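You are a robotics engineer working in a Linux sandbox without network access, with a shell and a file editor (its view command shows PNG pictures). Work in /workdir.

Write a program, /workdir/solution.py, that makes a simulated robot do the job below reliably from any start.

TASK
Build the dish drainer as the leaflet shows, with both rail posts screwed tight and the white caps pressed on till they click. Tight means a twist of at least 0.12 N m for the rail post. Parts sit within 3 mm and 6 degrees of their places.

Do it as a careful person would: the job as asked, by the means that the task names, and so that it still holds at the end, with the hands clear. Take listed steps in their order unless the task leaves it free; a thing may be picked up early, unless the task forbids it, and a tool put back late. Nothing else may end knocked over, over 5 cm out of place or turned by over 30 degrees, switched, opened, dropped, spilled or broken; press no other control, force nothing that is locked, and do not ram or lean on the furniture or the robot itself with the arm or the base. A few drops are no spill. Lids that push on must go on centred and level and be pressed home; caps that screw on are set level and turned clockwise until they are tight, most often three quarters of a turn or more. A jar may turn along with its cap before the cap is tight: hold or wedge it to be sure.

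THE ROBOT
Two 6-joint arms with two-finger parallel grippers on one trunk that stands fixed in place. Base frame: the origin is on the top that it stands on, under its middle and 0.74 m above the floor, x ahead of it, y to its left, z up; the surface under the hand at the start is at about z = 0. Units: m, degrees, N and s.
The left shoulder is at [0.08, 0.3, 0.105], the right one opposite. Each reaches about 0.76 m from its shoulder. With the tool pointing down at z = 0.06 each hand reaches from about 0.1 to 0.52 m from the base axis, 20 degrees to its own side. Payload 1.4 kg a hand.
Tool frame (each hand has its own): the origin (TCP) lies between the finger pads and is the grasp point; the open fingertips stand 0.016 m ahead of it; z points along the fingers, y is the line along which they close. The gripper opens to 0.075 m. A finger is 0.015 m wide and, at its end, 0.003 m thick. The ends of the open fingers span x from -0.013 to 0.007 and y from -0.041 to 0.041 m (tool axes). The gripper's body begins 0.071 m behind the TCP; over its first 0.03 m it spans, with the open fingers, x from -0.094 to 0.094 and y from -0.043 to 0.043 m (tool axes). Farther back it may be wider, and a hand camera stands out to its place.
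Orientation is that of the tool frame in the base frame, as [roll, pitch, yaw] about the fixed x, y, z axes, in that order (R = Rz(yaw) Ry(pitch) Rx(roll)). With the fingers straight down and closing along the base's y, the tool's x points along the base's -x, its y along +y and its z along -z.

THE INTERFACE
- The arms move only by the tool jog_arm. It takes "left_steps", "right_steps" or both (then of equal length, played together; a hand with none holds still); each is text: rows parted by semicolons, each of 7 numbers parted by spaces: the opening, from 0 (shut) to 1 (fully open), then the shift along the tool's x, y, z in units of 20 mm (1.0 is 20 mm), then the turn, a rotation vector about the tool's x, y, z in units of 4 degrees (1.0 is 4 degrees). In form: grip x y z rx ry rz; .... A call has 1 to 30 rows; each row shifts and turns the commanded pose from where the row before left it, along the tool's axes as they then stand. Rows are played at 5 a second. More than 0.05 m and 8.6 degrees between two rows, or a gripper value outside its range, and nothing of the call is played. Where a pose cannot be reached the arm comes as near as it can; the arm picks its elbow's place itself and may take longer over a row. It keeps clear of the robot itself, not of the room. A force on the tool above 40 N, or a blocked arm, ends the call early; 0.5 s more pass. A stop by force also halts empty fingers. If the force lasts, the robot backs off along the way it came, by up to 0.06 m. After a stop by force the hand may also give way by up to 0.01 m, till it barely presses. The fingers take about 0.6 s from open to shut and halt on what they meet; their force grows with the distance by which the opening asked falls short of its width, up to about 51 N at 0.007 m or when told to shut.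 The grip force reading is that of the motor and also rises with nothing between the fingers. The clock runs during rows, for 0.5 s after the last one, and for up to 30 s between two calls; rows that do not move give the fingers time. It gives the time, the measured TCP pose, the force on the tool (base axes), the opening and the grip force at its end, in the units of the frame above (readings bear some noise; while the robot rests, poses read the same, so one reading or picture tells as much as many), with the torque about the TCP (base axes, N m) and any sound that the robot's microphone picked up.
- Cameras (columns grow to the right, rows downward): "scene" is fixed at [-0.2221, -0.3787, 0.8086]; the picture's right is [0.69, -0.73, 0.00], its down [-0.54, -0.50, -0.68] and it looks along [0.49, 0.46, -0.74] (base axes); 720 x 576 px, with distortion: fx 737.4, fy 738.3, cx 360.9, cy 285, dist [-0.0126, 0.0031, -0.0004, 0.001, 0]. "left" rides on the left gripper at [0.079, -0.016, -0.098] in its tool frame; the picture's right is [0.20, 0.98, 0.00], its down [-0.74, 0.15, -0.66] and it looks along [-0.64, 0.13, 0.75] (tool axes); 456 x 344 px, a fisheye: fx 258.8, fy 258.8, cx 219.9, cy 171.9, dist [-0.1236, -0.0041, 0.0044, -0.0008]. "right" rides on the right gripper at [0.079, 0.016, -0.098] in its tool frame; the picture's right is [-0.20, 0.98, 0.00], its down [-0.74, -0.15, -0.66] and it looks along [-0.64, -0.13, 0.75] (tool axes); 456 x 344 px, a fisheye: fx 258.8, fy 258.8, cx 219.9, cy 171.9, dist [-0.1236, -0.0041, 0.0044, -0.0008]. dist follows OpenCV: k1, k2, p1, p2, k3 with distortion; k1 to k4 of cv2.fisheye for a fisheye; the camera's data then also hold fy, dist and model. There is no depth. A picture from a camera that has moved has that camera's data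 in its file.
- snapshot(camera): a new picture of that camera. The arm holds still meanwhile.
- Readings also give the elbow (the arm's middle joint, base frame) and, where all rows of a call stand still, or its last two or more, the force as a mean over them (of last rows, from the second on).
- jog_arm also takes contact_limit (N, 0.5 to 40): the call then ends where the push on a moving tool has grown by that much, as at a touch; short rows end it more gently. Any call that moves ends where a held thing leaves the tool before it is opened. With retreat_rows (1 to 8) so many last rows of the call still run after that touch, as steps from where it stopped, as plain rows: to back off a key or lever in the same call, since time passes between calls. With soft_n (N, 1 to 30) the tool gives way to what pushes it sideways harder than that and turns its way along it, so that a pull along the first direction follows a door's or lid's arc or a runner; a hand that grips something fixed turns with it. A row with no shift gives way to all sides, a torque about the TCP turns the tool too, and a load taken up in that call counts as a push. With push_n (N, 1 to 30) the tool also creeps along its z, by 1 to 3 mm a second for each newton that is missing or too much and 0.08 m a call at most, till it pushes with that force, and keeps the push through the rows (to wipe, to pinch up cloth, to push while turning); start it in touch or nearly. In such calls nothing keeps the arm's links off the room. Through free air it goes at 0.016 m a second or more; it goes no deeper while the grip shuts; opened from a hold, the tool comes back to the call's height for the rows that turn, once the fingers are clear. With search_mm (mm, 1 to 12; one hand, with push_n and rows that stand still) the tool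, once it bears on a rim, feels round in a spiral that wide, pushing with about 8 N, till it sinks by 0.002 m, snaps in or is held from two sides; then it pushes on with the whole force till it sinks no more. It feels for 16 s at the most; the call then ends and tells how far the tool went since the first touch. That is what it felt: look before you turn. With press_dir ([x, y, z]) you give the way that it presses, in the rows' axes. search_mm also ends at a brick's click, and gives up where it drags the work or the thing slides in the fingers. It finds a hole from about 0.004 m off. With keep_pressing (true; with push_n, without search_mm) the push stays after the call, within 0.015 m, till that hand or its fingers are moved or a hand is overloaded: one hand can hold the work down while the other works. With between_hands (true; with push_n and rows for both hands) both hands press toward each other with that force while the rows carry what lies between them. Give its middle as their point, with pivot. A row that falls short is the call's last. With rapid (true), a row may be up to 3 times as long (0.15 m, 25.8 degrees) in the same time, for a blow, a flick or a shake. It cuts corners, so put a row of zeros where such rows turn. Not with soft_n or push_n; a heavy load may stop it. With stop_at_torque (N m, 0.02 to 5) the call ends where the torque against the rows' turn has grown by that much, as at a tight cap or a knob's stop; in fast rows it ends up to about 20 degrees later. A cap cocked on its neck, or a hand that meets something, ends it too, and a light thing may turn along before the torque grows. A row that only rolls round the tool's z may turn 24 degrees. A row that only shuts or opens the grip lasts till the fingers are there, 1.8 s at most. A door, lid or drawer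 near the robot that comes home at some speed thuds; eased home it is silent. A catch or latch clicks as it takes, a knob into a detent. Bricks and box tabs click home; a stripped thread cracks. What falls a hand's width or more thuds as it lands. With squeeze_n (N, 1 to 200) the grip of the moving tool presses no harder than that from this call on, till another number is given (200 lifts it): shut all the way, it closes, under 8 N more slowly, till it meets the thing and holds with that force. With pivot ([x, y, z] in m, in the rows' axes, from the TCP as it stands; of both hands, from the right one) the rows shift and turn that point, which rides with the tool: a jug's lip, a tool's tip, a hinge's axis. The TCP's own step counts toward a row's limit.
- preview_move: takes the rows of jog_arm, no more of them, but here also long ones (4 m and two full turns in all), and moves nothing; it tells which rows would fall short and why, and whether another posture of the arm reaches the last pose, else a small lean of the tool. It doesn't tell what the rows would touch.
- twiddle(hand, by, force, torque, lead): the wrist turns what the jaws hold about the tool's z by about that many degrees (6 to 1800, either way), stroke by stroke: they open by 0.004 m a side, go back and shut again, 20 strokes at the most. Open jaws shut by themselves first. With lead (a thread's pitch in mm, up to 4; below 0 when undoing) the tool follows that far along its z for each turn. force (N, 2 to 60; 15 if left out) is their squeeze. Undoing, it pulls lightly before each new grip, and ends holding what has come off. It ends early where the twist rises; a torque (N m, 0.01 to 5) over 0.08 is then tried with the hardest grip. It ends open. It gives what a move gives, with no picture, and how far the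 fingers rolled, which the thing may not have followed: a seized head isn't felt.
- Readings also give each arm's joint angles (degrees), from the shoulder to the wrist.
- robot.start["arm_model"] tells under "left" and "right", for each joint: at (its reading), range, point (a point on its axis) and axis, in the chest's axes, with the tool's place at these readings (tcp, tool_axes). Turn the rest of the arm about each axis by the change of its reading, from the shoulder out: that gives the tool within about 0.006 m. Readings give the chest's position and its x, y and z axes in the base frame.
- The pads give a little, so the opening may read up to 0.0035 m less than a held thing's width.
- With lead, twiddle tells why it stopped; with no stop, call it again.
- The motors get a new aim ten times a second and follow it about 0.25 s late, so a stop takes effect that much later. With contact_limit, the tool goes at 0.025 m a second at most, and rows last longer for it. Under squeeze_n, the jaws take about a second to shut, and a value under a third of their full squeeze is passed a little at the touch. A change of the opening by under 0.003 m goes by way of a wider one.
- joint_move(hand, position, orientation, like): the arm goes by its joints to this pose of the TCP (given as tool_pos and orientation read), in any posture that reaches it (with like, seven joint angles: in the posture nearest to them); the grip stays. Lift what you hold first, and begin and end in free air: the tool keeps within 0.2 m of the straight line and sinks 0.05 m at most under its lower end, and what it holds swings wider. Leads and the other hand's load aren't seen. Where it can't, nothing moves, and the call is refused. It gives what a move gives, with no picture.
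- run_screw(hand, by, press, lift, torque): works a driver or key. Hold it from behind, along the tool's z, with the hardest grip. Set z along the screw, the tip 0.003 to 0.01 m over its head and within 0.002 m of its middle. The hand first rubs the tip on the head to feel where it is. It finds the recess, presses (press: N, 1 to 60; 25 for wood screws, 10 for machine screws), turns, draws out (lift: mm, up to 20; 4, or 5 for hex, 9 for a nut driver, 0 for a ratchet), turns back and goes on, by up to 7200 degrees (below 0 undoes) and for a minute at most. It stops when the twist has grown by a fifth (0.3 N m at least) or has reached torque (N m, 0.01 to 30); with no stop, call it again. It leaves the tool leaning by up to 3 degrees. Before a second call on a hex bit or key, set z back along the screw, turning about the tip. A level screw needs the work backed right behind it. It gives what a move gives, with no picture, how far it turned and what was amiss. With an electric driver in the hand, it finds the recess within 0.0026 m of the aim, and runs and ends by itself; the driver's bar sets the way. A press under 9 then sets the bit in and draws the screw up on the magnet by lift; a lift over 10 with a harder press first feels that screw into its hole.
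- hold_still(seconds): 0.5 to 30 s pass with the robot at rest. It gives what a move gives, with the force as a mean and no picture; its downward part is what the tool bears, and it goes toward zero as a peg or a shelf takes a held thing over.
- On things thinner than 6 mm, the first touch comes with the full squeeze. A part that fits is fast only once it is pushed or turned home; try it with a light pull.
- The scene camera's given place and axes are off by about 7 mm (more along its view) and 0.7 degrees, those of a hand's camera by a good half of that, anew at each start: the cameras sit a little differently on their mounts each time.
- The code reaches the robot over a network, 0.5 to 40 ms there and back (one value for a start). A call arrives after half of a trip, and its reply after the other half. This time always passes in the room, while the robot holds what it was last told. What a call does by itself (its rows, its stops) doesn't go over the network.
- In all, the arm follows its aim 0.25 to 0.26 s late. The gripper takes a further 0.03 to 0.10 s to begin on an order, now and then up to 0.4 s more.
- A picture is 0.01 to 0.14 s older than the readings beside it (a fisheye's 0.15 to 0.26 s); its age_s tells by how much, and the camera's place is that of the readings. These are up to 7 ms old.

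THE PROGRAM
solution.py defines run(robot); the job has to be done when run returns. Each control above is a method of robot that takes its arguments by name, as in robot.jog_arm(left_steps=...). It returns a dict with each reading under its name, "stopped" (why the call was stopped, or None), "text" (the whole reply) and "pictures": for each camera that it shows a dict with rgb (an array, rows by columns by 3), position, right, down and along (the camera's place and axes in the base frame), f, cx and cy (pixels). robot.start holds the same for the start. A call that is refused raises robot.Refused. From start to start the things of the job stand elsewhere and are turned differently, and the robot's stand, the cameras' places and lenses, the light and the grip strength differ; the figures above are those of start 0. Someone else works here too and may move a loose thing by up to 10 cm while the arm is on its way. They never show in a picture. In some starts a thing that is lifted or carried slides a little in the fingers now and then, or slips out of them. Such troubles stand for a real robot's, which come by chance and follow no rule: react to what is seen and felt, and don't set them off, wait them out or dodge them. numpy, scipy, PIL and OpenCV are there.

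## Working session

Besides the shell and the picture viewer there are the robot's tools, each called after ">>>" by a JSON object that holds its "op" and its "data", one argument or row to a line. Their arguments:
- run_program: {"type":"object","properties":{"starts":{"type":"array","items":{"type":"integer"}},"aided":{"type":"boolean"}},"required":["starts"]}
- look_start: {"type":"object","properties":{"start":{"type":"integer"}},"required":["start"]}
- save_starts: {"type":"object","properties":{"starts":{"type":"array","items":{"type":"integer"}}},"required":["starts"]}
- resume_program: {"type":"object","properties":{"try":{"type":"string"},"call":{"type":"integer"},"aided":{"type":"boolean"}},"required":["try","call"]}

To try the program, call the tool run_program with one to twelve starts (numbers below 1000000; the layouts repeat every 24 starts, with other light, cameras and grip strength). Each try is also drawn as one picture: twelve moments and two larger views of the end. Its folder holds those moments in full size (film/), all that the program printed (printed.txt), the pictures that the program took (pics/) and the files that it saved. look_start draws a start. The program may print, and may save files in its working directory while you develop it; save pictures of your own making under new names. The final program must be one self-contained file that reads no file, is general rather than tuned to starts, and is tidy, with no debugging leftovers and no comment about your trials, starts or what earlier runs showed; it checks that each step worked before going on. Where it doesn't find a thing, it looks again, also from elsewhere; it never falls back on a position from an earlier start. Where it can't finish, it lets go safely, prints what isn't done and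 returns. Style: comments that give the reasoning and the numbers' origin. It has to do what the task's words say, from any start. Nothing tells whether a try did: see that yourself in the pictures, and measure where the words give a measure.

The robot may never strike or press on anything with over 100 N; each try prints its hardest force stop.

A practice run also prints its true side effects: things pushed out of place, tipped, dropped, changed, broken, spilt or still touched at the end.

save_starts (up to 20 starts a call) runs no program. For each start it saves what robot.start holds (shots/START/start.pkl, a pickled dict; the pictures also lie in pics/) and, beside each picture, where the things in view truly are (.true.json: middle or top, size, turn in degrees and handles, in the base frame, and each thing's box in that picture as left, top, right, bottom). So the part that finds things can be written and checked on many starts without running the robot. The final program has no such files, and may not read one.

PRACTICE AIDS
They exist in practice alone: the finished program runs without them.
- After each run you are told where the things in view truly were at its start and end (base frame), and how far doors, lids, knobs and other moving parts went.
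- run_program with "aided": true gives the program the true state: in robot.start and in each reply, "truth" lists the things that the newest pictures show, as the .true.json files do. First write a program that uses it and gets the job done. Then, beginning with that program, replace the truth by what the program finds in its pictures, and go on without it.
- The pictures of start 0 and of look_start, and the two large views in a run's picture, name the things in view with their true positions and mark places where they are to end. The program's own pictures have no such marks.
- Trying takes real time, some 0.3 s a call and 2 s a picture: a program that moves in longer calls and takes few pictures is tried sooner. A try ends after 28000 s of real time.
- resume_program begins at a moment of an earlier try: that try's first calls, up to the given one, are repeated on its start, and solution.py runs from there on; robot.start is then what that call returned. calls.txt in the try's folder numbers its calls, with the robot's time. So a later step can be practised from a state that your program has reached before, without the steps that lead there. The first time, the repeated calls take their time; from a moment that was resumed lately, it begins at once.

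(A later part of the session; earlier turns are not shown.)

```bash
cd /workdir && cat src/10_geom.py src/20_view.py src/30_arm.py
```

```text
import cv2
import numpy as np
from scipy.ndimage import distance_transform_edt, map_coordinates
from scipy.sparse.csgraph import dijkstra
from scipy.spatial.transform import Rotation

MM = 0.001
DEG = np.pi / 180
EX, EY, EZ = np.eye(3)


# ---------------------------------------------------------------- geometry
# Poses are 4 x 4 matrices; every helper also takes stacks of them.

def norm(v):
    return np.linalg.norm(v, axis=-1)


def unit(v):
    return v / (norm(v)[..., None] + 1e-12)


def wrap(angle):
    return (angle + np.pi) % (2 * np.pi) - np.pi


def pose(position=(0, 0, 0), turn=np.eye(3)):
    position, turn = np.asarray(position, float), np.asarray(turn, float)
    T = np.zeros(np.broadcast_shapes(position.shape[:-1], turn.shape[:-2]) + (4, 4))
    T[..., :3, :3], T[..., :3, 3], T[..., 3, 3] = turn, position, 1
    return T


def shift(x=0.0, y=0.0, z=0.0):
    return pose(np.stack(np.broadcast_arrays(x, y, z), -1))


def spin(axis, angle):
    """A turn about the x (0), y (1) or z (2) axis."""
    i, j = (axis + 1) % 3, (axis + 2) % 3
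    T = np.tile(np.eye(4), np.shape(angle) + (1, 1))
    T[..., i, i] = T[..., j, j] = np.cos(angle)
    T[..., j, i] = np.sin(angle)
    T[..., i, j] = -T[..., j, i]
    return T


def nudge(v):
    """The pose of six numbers: a shift, then a rotation vector."""
    return pose(v[:3], cv2.Rodrigues(np.array(v[3:6], float))[0])


def turn_of(T):
    return Rotation.from_matrix(T[..., :3, :3]).as_rotvec()


def inverse(T):
    back = np.swapaxes(T[..., :3, :3], -1, -2)
    return pose(-(back @ T[..., :3, 3:])[..., 0], back)


def apply(T, points):
    points = np.asarray(points, float)
    if points.ndim == 1:
        return T[..., :3, :3] @ points + T[..., :3, 3]
    return points @ np.swapaxes(T[..., :3, :3], -1, -2) + T[..., None, :3, 3]


def flat_pose(x, y, yaw, z=0.0):
    return shift(x, y, z) @ spin(2, yaw)


def yaw_of(T):
    return np.arctan2(T[..., 1, 0], T[..., 0, 0])


def circle(radius, count, z=0.0):
    a = np.arange(count) * 2 * np.pi / count
    return np.stack([radius * np.cos(a), radius * np.sin(a), np.full(count, z)], -1)


def grid(*axes):
    return np.stack(np.meshgrid(*axes, indexing="ij"), -1).reshape(-1, len(axes))


def jacobian(function, x, step=1e-6):
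    value = function(x)
    return value, np.stack([(function(x + step * e) - value) / step for e in np.eye(len(x))], -1)


# ---------------------------------------------------------------- pictures

EDGE_NOISE = 0.5    # px; edges scatter by 0.1 to 0.2 px, but neighbouring ones err together


class View:
    """A picture with its lens and the camera's pose (x right, y down, z along the view)."""

    def __init__(self, picture):
        self.rgb = np.asarray(picture["rgb"], np.float32)
        self.focal = np.array([picture["f"], picture.get("fy", picture["f"])])
        self.centre = np.array([picture["cx"], picture["cy"]])
        self.fisheye = picture.get("model") == "fisheye"
        self.dist = np.asarray(picture.get("dist", np.zeros(5)), float)
        axes = np.array([picture["right"], picture["down"], picture["along"]], float).T
        self.pose = pose(picture["position"], Rotation.from_matrix(axes).as_matrix())
        self.size = np.array(self.rgb.shape[1::-1])
        self.smooth = cv2.GaussianBlur(self.rgb, (0, 0), 0.7)
        self.arm = None
        # Where the room shows: off the border and, for a fisheye, inside its image circle.
        self.open = np.zeros(self.rgb.shape[:2], np.uint8)
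        self.open[3:-3, 3:-3] = 1
        if self.fisheye:
            rows, columns = np.indices(self.open.shape)
            self.open[np.hypot(columns - self.centre[0], rows - self.centre[1]) > 0.89 * self.focal[0]] = 0

    @property
    def eye(self):
        return self.pose[:3, 3]

    def lens(self, points):
        """Pixels of points given in the camera's axes."""
        k = self.dist
        if self.fisheye:
            r = np.hypot(points[..., 0], points[..., 1]) + 1e-12
            t = np.minimum(np.arctan2(r, points[..., 2]), 1.5)
            s = t * t
            scale = t * (1 + s * (k[0] + s * (k[1] + s * (k[2] + s * k[3])))) / r
            return self.centre + self.focal * points[..., :2] * scale[..., None]
        depth = np.maximum(points[..., 2], 0.05)
        x, y = points[..., 0] / depth, points[..., 1] / depth
        s = np.minimum(x * x + y * y, 1.5)
        g = 1 + s * (k[0] + s * (k[1] + s * k[4]))
        return self.centre + self.focal * np.stack([x * g + 2 * k[2] * x * y + k[3] * (s + 2 * x * x),
                                                    y * g + 2 * k[3] * x * y + k[2] * (s + 2 * y * y)], -1)

    def project(self, points):
        return self.lens((np.asarray(points) - self.eye) @ self.pose[:3, :3])

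    def shows(self, pixels):
        at = np.clip(np.round(pixels), 0, self.size - 1).astype(int)
        return self.open[at[..., 1], at[..., 0]] > 0

    def rays(self, pixels):
        """Unit directions, in base axes, of pixels."""
        m = (np.asarray(pixels, float) - self.centre) / self.focal
        if self.fisheye:
            angles = np.linspace(0, 1.5, 1500)
            radii = (self.lens(np.stack([np.sin(angles), 0 * angles, np.cos(angles)], -1)) - self.centre) / self.focal
            t = np.interp(norm(m), radii[:, 0], angles)[..., None]
            d = np.concatenate([unit(m) * np.sin(t), np.cos(t)], -1)
        else:
            d = np.concatenate([m, np.ones_like(m[..., :1])], -1)
            for _ in range(6):
                d[..., :2] += m - (self.lens(d) - self.centre) / self.focal
        return unit(d) @ self.pose[:3, :3].T

    def on_level(self, pixels, z):
        """Where the rays of these pixels come down to the height z."""
        d = self.rays(pixels)
        return self.eye + d * ((z - self.eye[2]) / np.minimum(d[..., 2], -1e-3))[..., None]


def sample(image, pixels):
    """Bilinear values of an image at pixels; a last axis of channels is kept."""
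    at = [pixels[..., 1], pixels[..., 0]]
    if image.ndim == 2:
        return map_coordinates(image, at, order=1, mode="nearest")
    return np.stack([map_coordinates(image[..., c], at, order=1, mode="nearest") for c in range(image.shape[2])], -1)


def edge_normals(view, points, tangents, outward):
    """Pixels of outline points, and the picture's unit normals that point off the thing."""
    pixels = view.project(points)
    along = unit(view.project(points + 1e-4 * tangents) - pixels)
    normals = np.stack([along[..., 1], -along[..., 0]], -1)
    side = ((view.project(points + 1e-4 * outward) - pixels) * normals).sum(-1)
    return pixels, normals * np.where(side < 0, -1, 1)[..., None]


def find_edges(view, pixels, normals, reach, likeness):
    """The offset along each normal of the best colour edge near by, and a weight from 0 to 1 for it.

    likeness is an image that is high on the thing; only edges at which it falls outward count.
    """
    steps = np.arange(-reach - 1.5, reach + 1.51, 0.5)
    line = pixels[:, None] + steps[:, None] * normals[:, None]
    colour = sample(view.smooth, line)
    slope = norm(colour[:, 2:] - colour[:, :-2])
    before, peak, after = slope[:, :-2], slope[:, 1:-1], slope[:, 2:]
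    steps, line = steps[2:-2], line[:, 2:-2]
    merit = np.where((peak >= before) & (peak > after) & (peak > 3), peak / (peak + 15), 0)
    if likeness is not None:
        fall = sample(likeness, line - 2 * normals[:, None]) - sample(likeness, line + 2 * normals[:, None])
        merit = merit * np.clip(fall / 0.15, 0, 1)
    rows, best = np.arange(len(pixels)), (merit * np.exp(-(steps / reach) ** 2)).argmax(1)
    before, peak, after = before[rows, best], peak[rows, best], after[rows, best]
    offset = steps[best] + np.clip(0.25 * (after - before) / np.maximum(2 * peak - before - after, 1e-6), -0.5, 0.5)
    return offset, merit[rows, best]


def fit_edges(view, outline, spread, likeness, reaches=(5, 3, 2, 1.5), start=None, usable=None):
    """Fits the numbers x of outline(x) -> (points, tangents, outward) to the picture's edges.

    spread is how far each number may be from zero. Gives x, what the edges alone tell about x
    (an information matrix), and for each usable outline point whether an edge confirms it.
    """
    x = np.zeros(len(spread)) if start is None else np.array(start, float)
    prior = np.diag(np.asarray(spread, float) ** -2)
    for reach in reaches:
        points, tangents, outward = outline(x)
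        pixels, normals = edge_normals(view, points, tangents, outward)
        seen = view.shows(pixels) if usable is None else view.shows(pixels) & usable(points)
        offset, merit = find_edges(view, pixels, normals, reach, likeness)
        edges, merit = pixels + offset[:, None] * normals, merit * seen
        miss, J = jacobian(lambda y: ((view.project(outline(y)[0]) - edges) * normals).sum(1), x)
        step = np.zeros(len(x))
        for width in (reach, 0.5 * reach, 0.25 * reach, 0.25 * reach):
            weight = merit / (1 + ((miss + J @ step) / width) ** 2) ** 2 / EDGE_NOISE ** 2
            information = J.T @ (weight[:, None] * J)
            step = -np.linalg.solve(information + prior, J.T @ (weight * miss) + prior @ x)
        x = x + step
    return x, information, ((np.abs(miss + J @ step) < 1.0) & (merit > 0.15))[seen]


def contrast(view, outline, shifts, likeness, usable=None):
    """For each shift of an outline, how clearly the thing is inside it and something else outside."""
    points, tangents, outward = outline
    normals = edge_normals(view, points, tangents, outward)[1]
    pixels = view.project(points + shifts[:, None])
    if likeness is None:
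        fall = norm(sample(view.smooth, pixels - 1.5 * normals) - sample(view.smooth, pixels + 1.5 * normals)) / 80
    else:
        fall = sample(likeness, pixels - 2 * normals) - sample(likeness, pixels + 2 * normals)
    seen = view.shows(pixels) if usable is None else view.shows(pixels) & usable(points)
    return (np.clip(fall, -0.3, 0.6) * seen).sum(1)


# ---------------------------------------------------------------- the arms
# Joints here: azimuth, shoulder, elbow, wrist pitch, side tilt (0 when straight), roll.

DOWN = pose(turn=np.diag([-1.0, 1.0, -1.0]))
MAX_OPENING = 75 * MM
LINK_RADIUS, LINK_BALLS = 45 * MM, 9
PARKED = np.array([0, -25, 75, 80, 0, 0]) * DEG     # the hand high over its own side of the table
# Each joint is a spring toward its aim (N m per radian). Friction holds it back by a fixed angle and by a share of its
# load, as if a force acted at the hand's middle; a little of the hand's weight is not carried; damping holds a joint
# back by a share of what it covers in a row. All of this comes from comparing aims with readings.
STIFFNESS = np.array([80, 80, 80, 10, 10, 10.0])
FRICTION = np.array([0.32, 0.0, 0.05, 0.45, 0.62, 0.55]) * DEG
LOAD_FRICTION, SAG = np.array([0, 4.1, 4.1, 1.0, 1.0, 0]), 0.45      # N
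HAND_MIDDLE = np.array([-0.04, 0, -0.11])
LAG = np.array([0.3, 0.3, 0.3, 0.75, 0.75, 0.75])
# One finger's edges in mm (tool x, distance from its pad's face, tool z), fitted to hand camera pictures:
# down the sloping far side, round the tip, and up the outside of the straight near side.
FINGER = np.array([(-56.4, 2.6, -43.8), (-17.2, -0.1, -0.9), (-4.2, -0.2, 13.8), (5.2, 0.0, 14.2),
                   (7.0, 2.1, 14.7), (7.1, 7.1, -13.5), (7.1, 21.6, -48.5), (4.1, 25.8, -52.2)]) * MM
FINGER_SAMPLES = (8, 5, 2, 1, 6, 8, 3)
# What makes the true hand differ from the one that is read, with the likely size of each: joint zeros,
# sag of four joints under gravity, link lengths, the foot's place and lean, the hand's place and lean.
ERROR_SPREAD = np.r_[np.array([1, 1.5, 1.5, 2.5, 2.5, 2.5]) * DEG, [1.0 * DEG] * 4, [2 * MM] * 3,
                     [6 * MM] * 3, [0.7 * DEG] * 2, [1 * MM] * 3, [0.25 * DEG] * 2]


def tool_pose(position, azimuth, pitch):
    """The hand pointing down, then pitched so that its fingers point toward the azimuth; the jaws stay level."""
    return pose(position) @ spin(2, azimuth) @ spin(1, -np.asarray(pitch)) @ DOWN


def finger_outline(opening):
    points, tangents, outward = [], [], []
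    for side in (1, -1):
        corners = (FINGER + [0, opening / 2, 0]) * [1, side, 1]
        middle = np.array([-4 * MM, side * (opening / 2 + 4 * MM), -15 * MM])
        for a, b, count in zip(corners, corners[1:], FINGER_SAMPLES):
            points.append(np.linspace(a, b, count + 2)[1:-1])
            tangents.append(np.tile(unit(b - a), (count, 1)))
            outward.append(unit(points[-1] - middle))
    return np.concatenate(points), np.concatenate(tangents), np.concatenate(outward)


def finger_balls():
    """Balls (x, distance from the pad's face, z, radius) that cover one finger, a wedge that thickens upward."""
    levels = [(13, -6, 2.5), (6, -11, 2.5), (-2, -18, 2.7), (-10, -25, 3.3), (-19, -33, 4.7), (-30, -44, 7),
              (-43, -56, 10), (-58, -94, 13)]
    return np.array([(x, r, z, r) for z, far, r in levels
                     for x in np.linspace(far + r, 7 - r, int((7 - far - 2 * r) / max(1.8 * r, 8.5)) + 2)]) * MM


FINGER_BALLS = finger_balls()
# The rest of the hand in mm, measured in pictures of it: body, motor, cable box and the camera's stalk.
HAND_BALLS = np.array([(x, y, -74, 17) for x in (-79, -55, -32, -8) for y in (-28, 0, 28)]
                      + [(-44, 0, z, 34) for z in (-110, -145, -180)] + [(-84, 0, -98, 18)]
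                      + [(x, 0, -120, 12) for x in (0, 20, 40, 60)]) * MM


class Setback(Exception):
    """A step did not work out; the caller may look again and retry."""


class Arm:
    """One arm: its geometry, its calibration, and the calls that move it."""

    def __init__(self, robot, side):
        self.robot, self.side = robot, side
        model = robot.start["arm_model"][side]
        points = np.array(model["point"]) + robot.start["chest position"]
        at, ranges = np.array(model["at"]) * DEG, np.array(model["range"]) * DEG
        self.foot = np.r_[points[0, :2], 0.0]
        self.shoulder = shift(norm((points[1] - points[0])[:2]), 0, points[1, 2])
        upper, fore = points[3] - points[1], points[4] - points[3]
        tilt_axis = np.array(model["axis"][5])
        wrist = points[5] + tilt_axis * (tilt_axis @ (points[4] - points[5]))
        self.lengths = np.array([norm(upper), norm(fore), norm(wrist - points[4])])
        self.elbow_bend = np.arccos(unit(fore)[2]) - at[1] - at[3]
        self.reach = pose(np.array(model["tool_axes"]) @ (model["tcp"] - wrist + robot.start["chest position"]))
        self.limits = np.array([np.sort(ranges[0] * model["axis"][0][2]), ranges[1], ranges[3], ranges[4],
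                                ranges[5] - np.pi / 2, ranges[6]])
        # Rows are poses, so keep off the straight elbow and the sideways wrist, where poses leave joints open.
        self.limits[2, 0], self.limits[4] = 12 * DEG - self.elbow_bend, (-70 * DEG, 70 * DEG)
        self.error = np.zeros(len(ERROR_SPREAD))
        self.note(robot.start)
        self.mount = inverse(self.read) @ View(robot.start["pictures"][side]).pose
        self.aim, self.opening = self.q.copy(), MAX_OPENING
        self.held, self.anchored, self.strain = None, False, np.zeros(6)

    def frames(self, q, longer=np.zeros(3)):
        """Poses of the shoulder, elbow, wrist pitch joint, wrist centre and tool."""
        q, (upper, fore, hand) = np.moveaxis(np.asarray(q), -1, 0), self.lengths + longer
        shoulder = pose(self.foot) @ spin(2, q[0]) @ self.shoulder @ spin(1, q[1])
        elbow = shoulder @ shift(z=upper) @ spin(1, q[2] + self.elbow_bend)
        knuckle = elbow @ shift(z=fore) @ spin(1, q[3] - self.elbow_bend - np.pi)
        wrist = knuckle @ shift(z=-hand)
        return shoulder, elbow, knuckle, wrist, wrist @ spin(0, q[4]) @ spin(2, q[5]) @ DOWN @ self.reach

    def solve(self, T):
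        """The joints at which the tool reads T; not-a-number where that is out of reach."""
        W = T @ inverse(self.reach) @ DOWN
        centre = W[..., :3, 3] - self.foot
        azimuth = np.arctan2(centre[..., 1], centre[..., 0])
        R = spin(2, -azimuth) @ W
        lean = np.arctan2(R[..., 0, 2], R[..., 2, 2])
        tilt, roll = -np.arcsin(np.clip(R[..., 1, 2], -1, 1)), np.arctan2(R[..., 1, 0], R[..., 1, 1])
        upper, fore, hand = self.lengths
        out = norm(centre[..., :2]) + hand * np.sin(lean) - self.shoulder[0, 3]
        up = centre[..., 2] + hand * np.cos(lean) - self.shoulder[2, 3]
        cosine = (out ** 2 + up ** 2 - upper ** 2 - fore ** 2) / (2 * upper * fore)
        bend = np.arccos(np.where(np.abs(cosine) < 1, cosine, np.nan))
        shoulder = np.arctan2(out, up) - np.arctan2(fore * np.sin(bend), upper + fore * np.cos(bend))
        elbow = bend - self.elbow_bend
        return np.stack([azimuth, shoulder, elbow, wrap(lean + np.pi - shoulder - elbow), tilt, roll], -1)

    def true_pose(self, q, error=None):
        """Where the tool really is when the joints read q."""
        e = self.error if error is None else error
        shoulder, elbow, knuckle, wrist, tool = self.frames(q)
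        weight = apply(tool, HAND_MIDDLE)
        sag = np.zeros(np.shape(q))
        for joint, frame, axis, span in ((1, shoulder, 1, 0.3), (2, elbow, 1, 0.3), (3, knuckle, 1, 0.1),
                                         (4, wrist, 0, 0.06)):
            lever = np.cross(weight - frame[..., :3, 3], -EZ)
            sag[..., joint] = e[5 + joint] * (lever * frame[..., :3, axis]).sum(-1) / span
        stand = pose(self.foot) @ nudge(np.r_[e[13:18], 0]) @ pose(-self.foot)
        return stand @ self.frames(q + e[:6] + sag, e[10:13])[-1] @ nudge(np.r_[e[18:23], 0])

    def joints_for(self, T):
        """The joint readings that put the tool really at T."""
        wanted = T
        for _ in range(4):
            q = self.solve(wanted)
            wanted = wanted @ inverse(self.true_pose(q)) @ T
        return self.solve(wanted)

    def room(self, q):
        """The angle left to the nearest joint limit; very negative out of reach."""
        return np.nan_to_num(np.minimum(q - self.limits[:, 0], self.limits[:, 1] - q).min(-1), nan=-9.0)

    def balls(self, q, opening):
        """Centres and radii of balls that cover the arm; those of the links come first."""
        shoulder, elbow, knuckle, wrist, _ = self.frames(q + self.error[:6])
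        fingers = FINGER_BALLS + [0, opening / 2, 0, 0]
        camera = np.r_[apply(self.mount, -0.017 * EZ), 0.024]
        hand = np.r_[[camera], HAND_BALLS, fingers, fingers * [1, -1, 1, 1]]
        links = [apply(shoulder, np.outer([0.2], EZ)), apply(elbow, np.outer(np.linspace(0, self.lengths[1], 6), EZ)),
                 apply(wrist, np.outer([0.04, 0.075], EX))]
        return (np.concatenate(links + [apply(self.true_pose(q), hand[:, :3])], -2),
                np.r_[[LINK_RADIUS] * 7, 0.036, 0.036, hand[:, 3]])

    def rates(self, q, point):
        """How a point that rides with the tool shifts with each joint."""
        places = apply(self.frames(q + 1e-5 * np.eye(7, 6, -1))[-1], point)
        return (places[1:] - places[0]).T / 1e-5

    @property
    def pose(self):
        return self.true_pose(self.q)

    def note(self, reply):
        turn = Rotation.from_euler("xyz", reply[self.side + "_orientation"], degrees=True).as_matrix()
        self.read = pose(reply[self.side + "_tool_pos"], turn)
        self.q = self.solve(self.read)
        self.width = reply[self.side + "_gripper_width"]
        self.force = np.array(reply[self.side + "_ft_force"])
        self.reply = reply
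        return reply

    def rows(self, path, opening=None):
        """The jog rows that lead the aim through these joint angles, one row for each unless it is too long."""
        if opening is not None:
            self.opening = opening
        rows = []
        for q in path:
            step = inverse(self.frames(self.aim)[-1]) @ self.frames(q)[-1]
            count = int(max(norm(step[:3, 3]) / 0.04, norm(turn_of(step)) / (8 * DEG))) + 1
            T = self.frames(np.linspace(self.aim, q, count + 1))[-1]
            for step in inverse(T[:-1]) @ T[1:]:
                numbers = np.r_[self.opening / MAX_OPENING, step[:3, 3] / 0.02, turn_of(step) / (4 * DEG)]
                rows.append(" ".join(f"{n:.5f}" for n in numbers))
            self.aim = np.array(q)
        return rows

    def jog(self, rows, **options):
        for first in range(0, len(rows), 30):
            reply = self.note(self.robot.jog_arm(**{self.side + "_steps": ";".join(rows[first:first + 30])}, **options))
            if reply["stopped"] or "out of reach" in reply["text"]:
                self.aim, self.strain, self.anchored = self.q.copy(), np.zeros(6), False
                raise Setback(f"the {self.side} arm was held up ({reply['stopped'] or 'out of reach'})")
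        return self.reply

    def move(self, path, opening=None, still=0, forces=np.zeros(3), point=np.zeros(3), **options):
        """Leads the joints through a path, a row for each entry, while a point of the tool pushes with these forces.

        The aims run ahead of the path by the joints' friction and lag, and by what their springs need for the force.
        """
        if self.room(path).min() < -1 * DEG:
            raise Setback(f"the {self.side} hand cannot reach there")
        last, aims, way = self.q, [], None
        for q, following, force in zip(path, np.r_[path[1:], path[-1:]], np.broadcast_to(forces, (len(path), 3))):
            lever = self.rates(q, HAND_MIDDLE)[2] / STIFFNESS
            friction, moves = FRICTION + LOAD_FRICTION * np.abs(lever), np.abs(q - last) > 0.1 * DEG
            if way is None:
                way = np.clip((self.aim - self.strain - self.q) / (friction + 1e-6), -1, 1)
            way, last = np.where(moves, np.sign(q - last), way), np.where(moves, q, last)
            self.strain = SAG * lever + force @ self.rates(q, point) / STIFFNESS
            if self.held:
                self.strain += self.held.kind.weight * self.rates(q, apply(self.held.local, self.held.kind.middle))[2] / STIFFNESS
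            aims.append(np.clip(q + way * friction + LAG * (following - q) + self.strain, *self.limits.T))
        return self.jog(self.rows(aims + aims[-1:] * still, opening), **options)

    def line(self, T, step=0.012, **options):
        """Goes straight to a true tool pose, by so much in a row."""
        start = self.pose
        way = np.r_[apply(inverse(start), T[:3, 3]), turn_of(inverse(start) @ T)]
        count = int(max(norm(way[:3]) / step, norm(way[3:]) / (5 * DEG))) + 1
        return self.move(self.joints_for(np.array([start @ nudge(way * (k + 1) / count) for k in range(count)])), **options)

    def grip(self, opening, **options):
        """Sets the jaws. The springs are slackened first, or the hand would jump as it lets go."""
        self.strain = SAG * self.rates(self.q, HAND_MIDDLE)[2] / STIFFNESS
        return self.jog(self.rows([self.q + self.strain]) + self.rows([self.aim] * 2, opening), **options)

    def anchor(self, q):
        """Goes to joint angles by an absolute move; rows are relative, so only this makes the aim known."""
        T = self.frames(q)[-1]
        angles = Rotation.from_matrix(T[:3, :3]).as_euler("xyz", degrees=True)
        self.note(self.robot.joint_move(hand=self.side, position=T[:3, 3].tolist(), orientation=angles.tolist()))
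        self.aim, self.strain, self.anchored = np.array(q), np.zeros(6), True

    def view(self, picture, width):
        """A picture of this hand's camera with the calibrated pose, and with the gripper blanked out."""
        view = View(picture)
        view.arm, view.q, view.pose = self, self.q, self.mount
        for side in (1, -1):
            rim = (np.r_[FINGER, [(0.007, 0.028, -0.075), (-0.08, 0, -0.075)]] + [0, width / 2, 0]) * [1, side, 1]
            pad = np.array([(0.007, 0, 0.014), (0.007, 0, -0.075)]) + [0, side * width / 2, 0]
            for corners in (rim, np.r_[pad, rim[[8, 7, 6, 5, 4]]], np.r_[pad, rim[[9, 0, 1, 2]]]):
                edge = np.linspace(corners, np.roll(corners, -1, 0), 6, axis=1).reshape(-1, 3)
                polygon = [np.round(view.project(edge)).astype(np.int32)]
                cv2.polylines(cv2.fillPoly(view.open, polygon, 0), polygon, True, 0, 5)
        body = view.project(np.linspace((0.007, -0.075, -0.059), (0.007, 0.075, -0.059), 20))
        cv2.fillPoly(view.open, [np.r_[body, body[[-1, 0]] + [0, 400]].astype(np.int32)], 0)
        view.pose = self.pose @ self.mount
        return view

    def look(self):
        return self.view(self.robot.snapshot(camera=self.side)["pictures"][self.side], self.width)

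    def find_mount(self, picture):
        """Finds how the camera really sits on the hand, from where the fingers show in its picture."""
        view = View(picture)
        view.pose = inverse(self.read) @ view.pose
        dark = -np.log(view.smooth.max(2) + 10)
        points, tangents, outward = finger_outline(self.width)

        def moved(x):
            return pose(view.eye) @ nudge(x) @ pose(-view.eye)

        shifts = grid(*[np.arange(-12, 12.1, 1.2) * MM] * 3)
        start = shifts[contrast(view, (points, tangents, outward), shifts, dark).argmax()]
        x, _, hits = fit_edges(view, lambda x: (apply(moved(x), points), tangents, outward),
                               [4 * MM] * 3 + [0.25 * DEG] * 3, dark, (3, 2, 1.5), np.r_[start, 0, 0, 0])
        if hits.mean() > 0.7:
            self.mount = inverse(moved(x)) @ view.pose
        return hits.mean() > 0.7
```

```bash
cd /workdir && cat src/40_base.py src/50_parts.py src/60_world.py
```

```text
# ---------------------------------------------------------------- the base board
# Its frame: origin under its middle, x along it toward the cup's end, y toward the posts' side.

BOARD = np.array([320, 170, 28]) * MM
BACK_ROW, FRONT_ROW, GLASS_HOLES, POST_HOLES = range(0, 5), range(5, 10), range(10, 13), range(13, 15)
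HOLES = np.array([(-135 + 40 * i, 15, 28) for i in range(5)] + [(-135 + 40 * i, -55, 28) for i in range(5)]
                 + [(65, 15, 28), (65, -60, 28), (130, -60, 28), (-135, 69, 28), (65, 69, 28)]) * MM
HOLE_RADIUS, INSERT_RADIUS = 6.2 * MM, 4.2 * MM
RECESS, RECESS_RADIUS = np.array([122, 30, 28]) * MM, 29 * MM


def join(*outlines):
    return tuple(np.concatenate(parts) for parts in zip(*outlines))


def placed(T, outline):
    return apply(T, outline[0]), outline[1] @ T[:3, :3].T, outline[2] @ T[:3, :3].T


def hole_outline(centre, radius, count=10):
    spokes = circle(1, count)
    return centre + radius * spokes, np.cross(EZ, spokes), -spokes


def line_outline(a, b, outward, spacing):
    count = max(int(norm(b - a) / spacing), 4)
    return np.linspace(a, b, count + 2)[1:-1], np.tile(unit(b - a), (count, 1)), np.tile(outward, (count, 1))


def top_outline(size, spacing):
    corners = np.array([(1, 1, 2), (-1, 1, 2), (-1, -1, 2), (1, -1, 2), (1, 1, 2)]) * size / 2
    return join(*[line_outline(a, b, np.cross(unit(b - a), EZ), spacing) for a, b in zip(corners, corners[1:])])


def dark_spots(view):
    """Middles of the small dark blobs that have plain light wood all round them."""
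    red = view.smooth[..., 0]
    around = cv2.morphologyEx(red, cv2.MORPH_CLOSE, cv2.getStructuringElement(cv2.MORPH_ELLIPSE, (27, 27)))
    count, labels, stats, _ = cv2.connectedComponentsWithStats((red < 0.65 * around).astype(np.uint8))
    spots = []
    for label in range(1, count):
        x, y, w, h, area = stats[label]
        if not 5 <= area <= 500 or area < 0.5 * w * h or min(x, y) < 4:
            continue
        window = np.s_[y - 4:y + h + 4, x - 4:x + w + 4]
        distance = cv2.distanceTransform((labels[window] != label).astype(np.uint8), cv2.DIST_L2, 3)
        ring = view.smooth[window][(distance > 2) & (distance <= 4)]
        colour = np.median(ring, 0)
        weight = np.clip((0.85 - red[window] / colour[0]) / 0.4, 0, 1) * (distance <= 2)
        if colour[0] > 1.4 * colour[2] and ring[:, 0].std() < 0.14 * colour[0] and weight.sum() > 2:
            rows, columns = np.indices(weight.shape)
            spots.append(np.array([(weight * columns).sum(), (weight * rows).sum()]) / weight.sum() + [x - 4, y - 4])
    return np.reshape(spots, (-1, 2))


def match_holes(view):
    """The board's pose from its pattern of holes alone, wherever it lies, with the number of holes that agree."""
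    spots = dark_spots(view)
    if len(spots) < 6:
        return None, 0
    seen, model = view.on_level(spots, BOARD[2]) @ [1, 1j, 0], HOLES @ [1, 1j, 0]
    # Every pair of spots laid on every pair of holes of about that distance gives a guess.
    (i, j), (a, b) = np.triu_indices(len(seen), 1), np.nonzero(1 - np.eye(len(model)))
    span = (seen[j] - seen[i])[:, None]
    turn = span / (model[b] - model[a])
    k, m = np.nonzero((np.abs(np.abs(turn) - 1) < 0.15) & (np.abs(span) > 0.06) & (np.abs(span) < 0.15))
    turn, origin = turn[k, m], seen[i[k]] - turn[k, m] * model[a[m]]
    gaps = np.abs((turn[:, None] * model + origin[:, None])[..., None] - seen)
    wood = view.smooth[..., 0] > 1.45 * view.smooth[..., 2]
    inner = top_outline(BOARD - [0.02, 0.02, 0], 0.02)[0]
    prior = np.diag(np.array([0.1, 0.1, 0.012, 3 * DEG, 3 * DEG, 1]) ** -2.0)
    best, tried = (0, None, 0), set()
    for guess in np.argsort(-np.exp(-(gaps.min(2) / 0.008) ** 2).sum(1))[:300]:
        nearest, close = gaps[guess].argmin(1), gaps[guess].min(1) < 0.008
        key = tuple(np.where(close, nearest, -1))
        if key in tried or len(tried) >= 12:
            continue
        tried.add(key)
        T, x = flat_pose(origin[guess].real, origin[guess].imag, np.angle(turn[guess])), np.zeros(6)
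        for gate in (6, 4, 2, 1.2, 1.2):
            miss, J = jacobian(lambda y: (view.project(apply(T @ nudge(y), HOLES)) - spots[nearest])[close].ravel(), x)
            x = x - np.linalg.solve(J.T @ J / EDGE_NOISE ** 2 + prior, J.T @ miss / EDGE_NOISE ** 2 + prior @ x)
            off = norm(view.project(apply(T @ nudge(x), HOLES))[:, None] - spots)
            nearest, close = off.argmin(1), off.min(1) < gate
        # The rows repeat every 40 mm; a guess that is one hole off has its margin off the wood.
        margin = view.project(apply(T @ nudge(x), inner))
        bare = (view.shows(margin) & (sample(wood.astype(float), margin) < 0.5)).sum()
        score = np.exp(-off.min(1) ** 2).sum() - 0.1 * x @ prior @ x - 0.1 * bare
        if score > best[0]:
            best = (score, T @ nudge(x), close.sum())
    return best[1:]


class Calibration:
    """A Kalman filter for both arms' errors and the board's place, fed with the board's pose in hand pictures."""

    def __init__(self, arms, board):
        self.arms = arms
        self.state = np.r_[np.zeros(2 * len(ERROR_SPREAD)), board[:2, 3], yaw_of(board)]
        self.doubt = np.diag(np.r_[ERROR_SPREAD, ERROR_SPREAD, 0.1, 0.1, 0.5] ** 2)

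    @property
    def board(self):
        return flat_pose(*self.state[-3:])

    def loosen(self, by):
        """Allows for the board having been pushed about this far since it was last seen."""
        self.doubt[-3:, -3:] += np.diag([by, by, by / 0.15]) ** 2

    def update(self, view, board, information):
        """Takes in one sighting; gives the board's pose in that view under the new calibration."""
        arm, n = view.arm, len(ERROR_SPREAD)
        index = np.r_[np.arange(n) + n * self.arms.index(arm), 2 * n + np.arange(3)]
        in_tool = arm.mount @ inverse(view.pose) @ board

        def miss(x):
            gap = inverse(arm.true_pose(view.q, x[:n]) @ nudge(x[-6:]) @ in_tool) @ flat_pose(*x[n:n + 3])
            return np.r_[gap[:3, 3], turn_of(gap)]

        # What the error model cannot explain is about half a millimetre and a tenth of a degree at the tool.
        unexplained = np.diag([0.5 * MM] * 3 + [0.12 * DEG] * 3) ** 2
        sighting = np.linalg.inv(information + np.diag(np.array([0.03] * 3 + [0.2] * 3) ** -2.0))
        state = self.state
        for attempt in range(3):
            value, J = jacobian(miss, np.r_[state[index], np.zeros(6)])
            H = np.zeros((6, len(state)))
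            H[:, index] = J[:, :-6]
            value = value + H @ (self.state - state)
            noise = sighting + J[:, -6:] @ unexplained @ J[:, -6:].T
            self.surprise = value @ np.linalg.solve(H @ self.doubt @ H.T + noise, value)
            if attempt == 1 and self.surprise > 30:
                self.loosen(0.05)
            gain = self.doubt @ H.T @ np.linalg.inv(H @ self.doubt @ H.T + noise)
            state = self.state - gain @ value
        self.state, self.doubt = state, self.doubt - gain @ H @ self.doubt
        for k, each in enumerate(self.arms):
            each.error = state[k * n:(k + 1) * n]
        view.pose = arm.true_pose(view.q) @ arm.mount
        return arm.true_pose(view.q) @ in_tool


def fit_board(view, guess, empty=range(13), usable=None, reaches=(4, 2.5, 1.5)):
    holes = [hole_outline(HOLES[k], INSERT_RADIUS if k in POST_HOLES else HOLE_RADIUS) for k in empty]
    shape = join(top_outline(BOARD, 0.01), *holes)
    likeness = np.log(np.maximum(view.smooth[..., 0] - view.smooth[..., 2], 0) + 15)
    x, information, hits = fit_edges(view, lambda x: placed(guess @ nudge(x), shape),
                                     [0.01, 0.01, 0.005, 1.5 * DEG, 1.5 * DEG, 3 * DEG], likeness, reaches, usable=usable)
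    return guess @ nudge(x), information, hits


# ---------------------------------------------------------------- things

class Solid:
    """A box, or with no width a cylinder, round a thing's z axis; sizes in mm."""

    def __init__(self, low, high, length, width=None):
        self.round = width is None
        self.half = np.array([length, width or length, high - low]) * MM / 2
        self.middle = (low + high) * MM / 2 * EZ

    def distance(self, points):
        p = points - self.middle
        d = np.stack([norm(p[..., :2]), np.abs(p[..., 2])], -1) - self.half[1:] if self.round else np.abs(p) - self.half
        return norm(np.maximum(d, 0)) + np.minimum(d.max(-1), 0)

    def entry(self, eye, rays, swell):
        """How far each ray runs till it meets the solid, made larger all round by swell."""
        eye, half, rays = eye - self.middle, self.half + swell, rays + 1e-9
        a, b = (-half - eye) / rays, (half - eye) / rays
        near, far = np.minimum(a, b).max(-1), np.maximum(a, b).min(-1)
        if self.round:
            square, mixed = (rays[..., :2] ** 2).sum(-1), rays[..., :2] @ eye[:2]
            root = np.sqrt(np.maximum(mixed ** 2 - square * (eye[:2] @ eye[:2] - half[0] ** 2), 0))
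            near, far = np.maximum(near, (-mixed - root) / square), np.minimum(far, (root - mixed) / square)
        return np.where((near < far) & (near > 0), near, np.inf)

    def rim(self, spacing):
        if self.round:
            return circle(self.half[0], max(int(2 * np.pi * self.half[0] / spacing), 5))
        corners = np.array([(1, 1, 0), (-1, 1, 0), (-1, -1, 0), (1, -1, 0), (1, 1, 0)]) * self.half
        return np.concatenate([np.linspace(a, b, int(norm(b - a) / spacing) + 1, endpoint=False)
                               for a, b in zip(corners, corners[1:])])

    def skin(self, spacing):
        levels = np.linspace(-1, 1, int(2 * self.half[2] / spacing) + 2) * self.half[2]
        return np.concatenate([self.rim(spacing) + self.middle + z * EZ for z in levels])

    def outline(self, eye):
        """The silhouette as the eye sees it: points, tangents, and directions that lead off the solid."""
        eye, parts = eye - self.middle, []
        spacing = np.clip(self.half.max() / 8, 4 * MM, 12 * MM)
        if self.round:
            radius, tall = self.half[1], self.half[2] * EZ
            toward, half = np.arctan2(eye[1], eye[0]), np.arccos(min(radius / norm(eye[:2]), 1))
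            for spoke in spin(2, toward + np.array([half, -half]))[:, :3, 0]:
                parts.append(line_outline(radius * spoke - tall, radius * spoke + tall, spoke, spacing))
            for way in (-1, 1):
                face_shows = way * eye[2] > tall[2]
                arc = np.linspace(half, 2 * np.pi - half, 11) if face_shows else np.linspace(-half, half, 11)
                spokes = spin(2, toward + arc[1:-1])[:, :3, 0]
                parts.append((radius * spokes + way * tall, np.cross(EZ, spokes), spokes + way * EZ))
        else:
            faces = np.r_[np.eye(3), -np.eye(3)]
            facing = faces @ eye > np.abs(faces) @ self.half
            for a in faces[facing]:
                for b in faces[~facing & (faces @ a == 0)]:
                    along = np.cross(a, b)
                    parts.append(line_outline((a + b - along) * self.half, (a + b + along) * self.half, a + b, spacing))
        return placed(pose(self.middle), join(*parts))


class Kind:
    """A shape, with its origin in the middle of the face that it rests on, and its colour.

    Things whose sides look as grey as the table have a ring (height, radius) on top that stands out.
    """

    def __init__(self, name, colour, *solids, ring=None, weight=0.0):
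        self.name, self.colour, self.solids, self.ring, self.weight = name, colour, solids, ring, weight
        self.round, self.half, self.middle = solids[0].round, solids[0].half, solids[0].middle
        self.low = min(s.middle[2] - s.half[2] for s in solids)
        self.high = max(s.middle[2] + s.half[2] for s in solids)

    def skin(self, spacing=13 * MM):
        return np.concatenate([s.skin(spacing) for s in self.solids])

    def outline(self, T, eye, whole=True):
        eye = apply(inverse(T), eye)
        points, tangents, outward = join(*[s.outline(eye) for s in self.solids])
        # An edge counts only where the thing's other solids are neither in front of it nor behind it.
        bare = np.all([np.isinf(s.entry(eye, unit(points - eye), -0.5 * MM)) for s in self.solids], 0)
        outline = points[bare], tangents[bare], outward[bare]
        if self.ring and unit(eye)[2] > 0.3:
            (z, radius), spokes = np.array(self.ring) * MM, circle(1, 32)
            sides = (outline[0][:, 2] < z - MM) & whole
            outline = join([part[sides] for part in outline], (radius * spokes + z * EZ, np.cross(EZ, spokes), spokes))
        if self is RAIL and whole and eye[2] > self.high:
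            outline = join(outline, *[hole_outline(np.array([x, 0, self.high]), 5.75 * MM, 12) for x in (-0.1, 0.1)])
        return placed(T, outline)


# Sizes measured in calibrated close-up pictures. A post is a body, a spigot on top and a stud below.
BASE = Kind("base", "wood", Solid(0, 28, 320, 170))
POST = Kind("rail post", "wood", Solid(0, 115, 22), Solid(115, 135, 10), Solid(-13, 0, 8), weight=0.35)
RAIL = Kind("cloth rail", "dark wood", Solid(0, 16, 236, 24), weight=0.55)
CUP = Kind("cutlery cup", "steel", Solid(0, 100, 56), ring=(100, 25.5), weight=0.9)
PLATE_PEG = Kind("plate peg", "wood", Solid(0, 95, 12))
GLASS_PEG = Kind("glass peg", "dark wood", Solid(0, 135, 12))
CAP = Kind("cap", "white", Solid(0, 18, 21), Solid(18, 22, 12), ring=(18, 10.5))
LONG_HOLDER = Kind("holder of the plate pegs", "green", Solid(0, 22, 220, 89))
SHORT_HOLDER = Kind("holder of the posts", "green", Solid(0, 22, 140, 89))
LEAFLET = Kind("leaflet", "white", Solid(0, 297, 2, 420))
LEAFLET_LEAN = 28 * DEG
PEG_DEPTH, CUP_DEPTH, CAP_DEPTH = 18 * MM, 18 * MM, 12 * MM
THREAD, FIRST_TURN = 5 * MM, 45 * DEG       # a post's stud drops in freely up to its last 5 mm
# What comes in each holder, and where its origin is.
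SLOTS = {LONG_HOLDER: [(PLATE_PEG, (x, y, 6)) for x in (-90, -45, 0, 45, 90) for y in (-27, 27)],
         SHORT_HOLDER: [(GLASS_PEG, (x, 25, 6)) for x in (-50, 0, 50)] + [(POST, (x, -25, 22)) for x in (-35, 35)]}


class Thing:
    """A thing in the room; it rides with its parent, which may be another thing or an arm."""

    def __init__(self, kind, place, parent=None):
        self.kind, self.fitted = kind, False
        self.put(place, parent)

    def put(self, place, parent=None):
        self.parent, self.local = parent, place if parent is None else inverse(parent.pose) @ place

    @property
    def pose(self):
        return self.local if self.parent is None else self.parent.pose @ self.local

    @property
    def middle(self):
        return apply(self.pose, self.kind.middle)


def obstacle(place, *sizes):
    return Thing(Kind("obstacle", None, Solid(*sizes)), place)


def limbs(arm):
    """An arm as three plain obstacles: upper arm, forearm and hand."""
    shoulder, elbow, _, _, tool = arm.frames(arm.q)
    return [obstacle(shoulder, -45, 300, 95), obstacle(elbow @ shift(x=-0.02), -30, 290, 120),
            obstacle(tool, -215, 16, 220, 110)]


# ---------------------------------------------------------------- the room, and ways through it

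# Friction and lag leave a travelling hand up to about a centimetre off its path.
CLEARANCE = 18 * MM
FAR = 40 * MM
# About how far the hand's outer parts go when a joint turns by a radian.
JOINT_SWEEP = np.array([0.35, 0.35, 0.3, 0.22, 0.18, 0.1])


def sweep(a, b):
    return norm((a - b) * JOINT_SWEEP)


def wall(y):
    return obstacle(shift(y=y + 0.5), 0, 2000, 3000, 1000)


class World:
    """All that is known to be in the room, and how to move the arms among it."""

    def __init__(self, robot):
        self.arms = [Arm(robot, side) for side in ("left", "right")]
        self.random = np.random.default_rng(0)
        self.table = obstacle(pose(), -100, 0, 3000, 3000)
        # The robot's own fixed parts: a mast that leans back between the arms, and each arm's foot and plate.
        self.things = [self.table, obstacle(pose(), 0, 120, 110), obstacle(shift(z=0.1) @ spin(1, -27 * DEG), 0, 700, 80)]
        for arm in self.arms:
            self.things += [obstacle(pose(arm.foot), 0, 130, 118), obstacle(pose(arm.foot), 0, 6, 74, 204)]
        # Space that the arms keep out of until they have looked: all that is lower than the tallest part,
        # the far side where the leaflet stands, and all to the left of where the left arm starts.
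        self.unseen = [obstacle(pose(), 0, 165, 3000, 3000), wall(0.39),
                       obstacle(shift(x=0.39) @ spin(1, LEAFLET_LEAN) @ shift(x=0.2), 0, 300, 400, 3000)]

    def of(self, *kinds):
        return [thing for thing in self.things if thing.kind in kinds]

    def add(self, thing):
        self.things.append(thing)
        return thing

    def other(self, arm):
        return self.arms[1 - self.arms.index(arm)]

    def distances(self, points, things, within):
        """The distance from each point to the nearest of these things, or about `within` if that is less."""
        flat = points.reshape(-1, 3)
        x, y, z = np.ascontiguousarray(flat.T)
        least, most, nearest = flat.min(0), flat.max(0), np.full(len(flat), within)
        for thing in things:
            T = thing.pose
            for solid in thing.kind.solids:
                middle, half = apply(T, solid.middle), np.abs(T[:3, :3]) @ solid.half + within
                if (middle - half < most).all() and (middle + half > least).all():
                    near = np.flatnonzero((np.abs(z - middle[2]) < half[2]) & (np.abs(y - middle[1]) < half[1]))
                    near = near[np.abs(x[near] - middle[0]) < half[0]]
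                    nearest[near] = np.minimum(nearest[near], solid.distance((flat[near] - T[:3, 3]) @ T[:3, :3]))
        return nearest.reshape(points.shape[:-1])

    def around(self, arm, ignore=()):
        things = [thing for thing in self.things if thing is not arm.held and thing not in ignore]
        return things + self.unseen + limbs(self.other(arm))

    def gaps(self, arm, q, opening, ignore=()):
        """The free space round each of the arm's balls, for each row of joint angles."""
        centres, radii = arm.balls(q, opening)
        gaps = self.distances(centres, self.around(arm, ignore), LINK_RADIUS + FAR) - radii
        own = apply(inverse(arm.frames(q)[0]), centres[:, LINK_BALLS:])
        own[..., 2] -= np.clip(own[..., 2], 0, arm.lengths[0])
        gaps[:, LINK_BALLS:] = np.minimum(gaps[:, LINK_BALLS:], norm(own) - LINK_RADIUS - radii[LINK_BALLS:])
        return np.minimum(gaps, FAR)

    def clearance(self, arm, q):
        """The least free space round the arm and what it holds."""
        gaps = self.gaps(arm, q, max(arm.width, arm.opening)).min(1)
        if arm.held:
            skin = apply(arm.true_pose(q) @ arm.held.local, arm.held.kind.skin())
            gaps = np.minimum(gaps, self.distances(skin, self.around(arm), FAR).min(1))
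        return gaps

    def depths(self, eye, rays, things, swell=0.0):
        """How far each ray runs till it meets one of these things."""
        depths = np.full(rays.shape[:-1], np.inf)
        for thing in things:
            T = thing.pose
            for solid in thing.kind.solids:
                depths = np.minimum(depths, solid.entry((eye - T[:3, 3]) @ T[:3, :3], rays @ T[:3, :3], swell))
        return depths

    def shaft(self, arm, q):
        """The way straight up from these joints to where there is room, and the clearance along it."""
        rises = np.arange(0, 0.15, 0.005)
        path = arm.joints_for(shift(z=rises[1:]) @ arm.true_pose(q))
        path = np.r_[[q], path[np.cumprod(arm.room(path) > 2 * DEG) > 0]]
        gaps = np.maximum(self.clearance(arm, path), 0)
        free = np.cumprod(gaps > np.minimum(np.maximum.accumulate(gaps), 5 * MM) - 2 * MM)
        count = 1 + np.where(free, np.minimum(gaps, CLEARANCE) - 0.02 * rises[:len(gaps)], -1).argmax()
        return path[:count], gaps[:count]

    def route(self, arm, goal):
        """A free way to the goal, and the clearance along it.

        The shortest way over random stopovers, most of them higher up, is checked leg by leg;
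        a blocked leg is struck out and the search repeated.
        """
        ends = np.array([arm.q, goal])
        tight = self.clearance(arm, ends)
        if tight[1] < 0:
            raise Setback(f"there is no room for the {arm.side} hand")

        def surplus(q, wanted):
            # The ends may be in tight places; from there the demand grows gradually.
            gaps = self.clearance(arm, q)
            return gaps, gaps - np.minimum((tight - 2 * MM + 0.15 * sweep(q[:, None], ends)).min(1), wanted)

        for count, wanted in ((0, CLEARANCE), (60, CLEARANCE), (300, CLEARANCE / 2)):
            share = np.clip(self.random.uniform(-0.4, 1.4, (count, 1)), 0, 1)
            size = self.random.uniform(0.15, 1, (count, 1)) * (1 + count / 300)
            stray = size * DEG * self.random.normal([0, -22, 0, 0, 0, 0], [6, 8, 14, 14, 10, 10], (count, 6))
            nodes = np.clip(ends[0] + share * (ends[1] - ends[0]) + stray, *(arm.limits + [4 * DEG, -4 * DEG]).T)
            nodes = np.r_[ends, nodes[surplus(nodes, wanted + 5 * MM)[1] > 0] if count else nodes]
            lengths, legs = sweep(nodes[:, None], nodes) + 0.04, {}
            for _ in range(1 + count):
                before, chain = dijkstra(lengths, indices=1, return_predecessors=True)[1], [0]
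                while before[chain[-1]] >= 0:
                    chain.append(before[chain[-1]])
                if len(chain) == 1:
                    break
                for i, j in zip(chain, chain[1:]):
                    if (i, j) not in legs:
                        q = np.linspace(nodes[i], nodes[j], int(sweep(nodes[i], nodes[j]) / 0.012) + 3)
                        gaps, spare = surplus(q, wanted)
                        if spare.min() < 0:
                            lengths[i, j] = lengths[j, i] = 0
                            break
                        legs[i, j] = q, gaps
                else:
                    return join(*[legs[leg] for leg in zip(chain, chain[1:])])
        raise Setback(f"there is no free way for the {arm.side} hand")

    @staticmethod
    def paced(arm, q, gaps):
        """Cuts a way into rows that stay under jog_arm's limits, and are shorter where there is little room."""
        T = arm.frames(q)[-1]
        steps = inverse(T[:-1]) @ T[1:]
        rows = np.max([norm(steps[:, :3, 3]) / 0.036, norm(turn_of(steps)) / (7 * DEG),
                       np.abs(np.diff(q, axis=0)).max(1) / (9 * DEG)], 0)
        clock = np.r_[0, np.cumsum(rows / np.clip(0.12 + 1.3 * gaps[1:] / FAR, 0.12, 1))]
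        # Half and quarter rows at the ends keep the hand from swinging past its goal.
        times = np.cumsum(np.r_[0.5, np.ones(int(clock[-1])), 0.5, 0.25, 0.1])
        times *= clock[-1] / times[-1]
        return np.stack([np.interp(times, clock, angles) for angles in q.T], -1)

    def rise(self, arm):
        if not arm.anchored:
            arm.anchor(np.clip(arm.q, *arm.limits.T))
        path, gaps = self.shaft(arm, arm.q)
        if len(path) > 1:
            arm.move(self.paced(arm, path, gaps))

    def park(self, arm):
        if sweep(arm.q, PARKED) > 0.05 and not arm.held:
            self.rise(arm)
            arm.move(self.paced(arm, *self.route(arm, PARKED)))

    def go(self, arm, goal, opening=None):
        """Brings an arm up, across, and down to rest at the goal; the other one first withdraws."""
        self.rise(arm)
        self.park(self.other(arm))
        arm.opening = arm.opening if opening is None else opening
        path, gaps = self.shaft(arm, goal)
        arm.move(self.paced(arm, *join(self.route(arm, path[-1]), (path[::-1], gaps[::-1]))), still=2)
```

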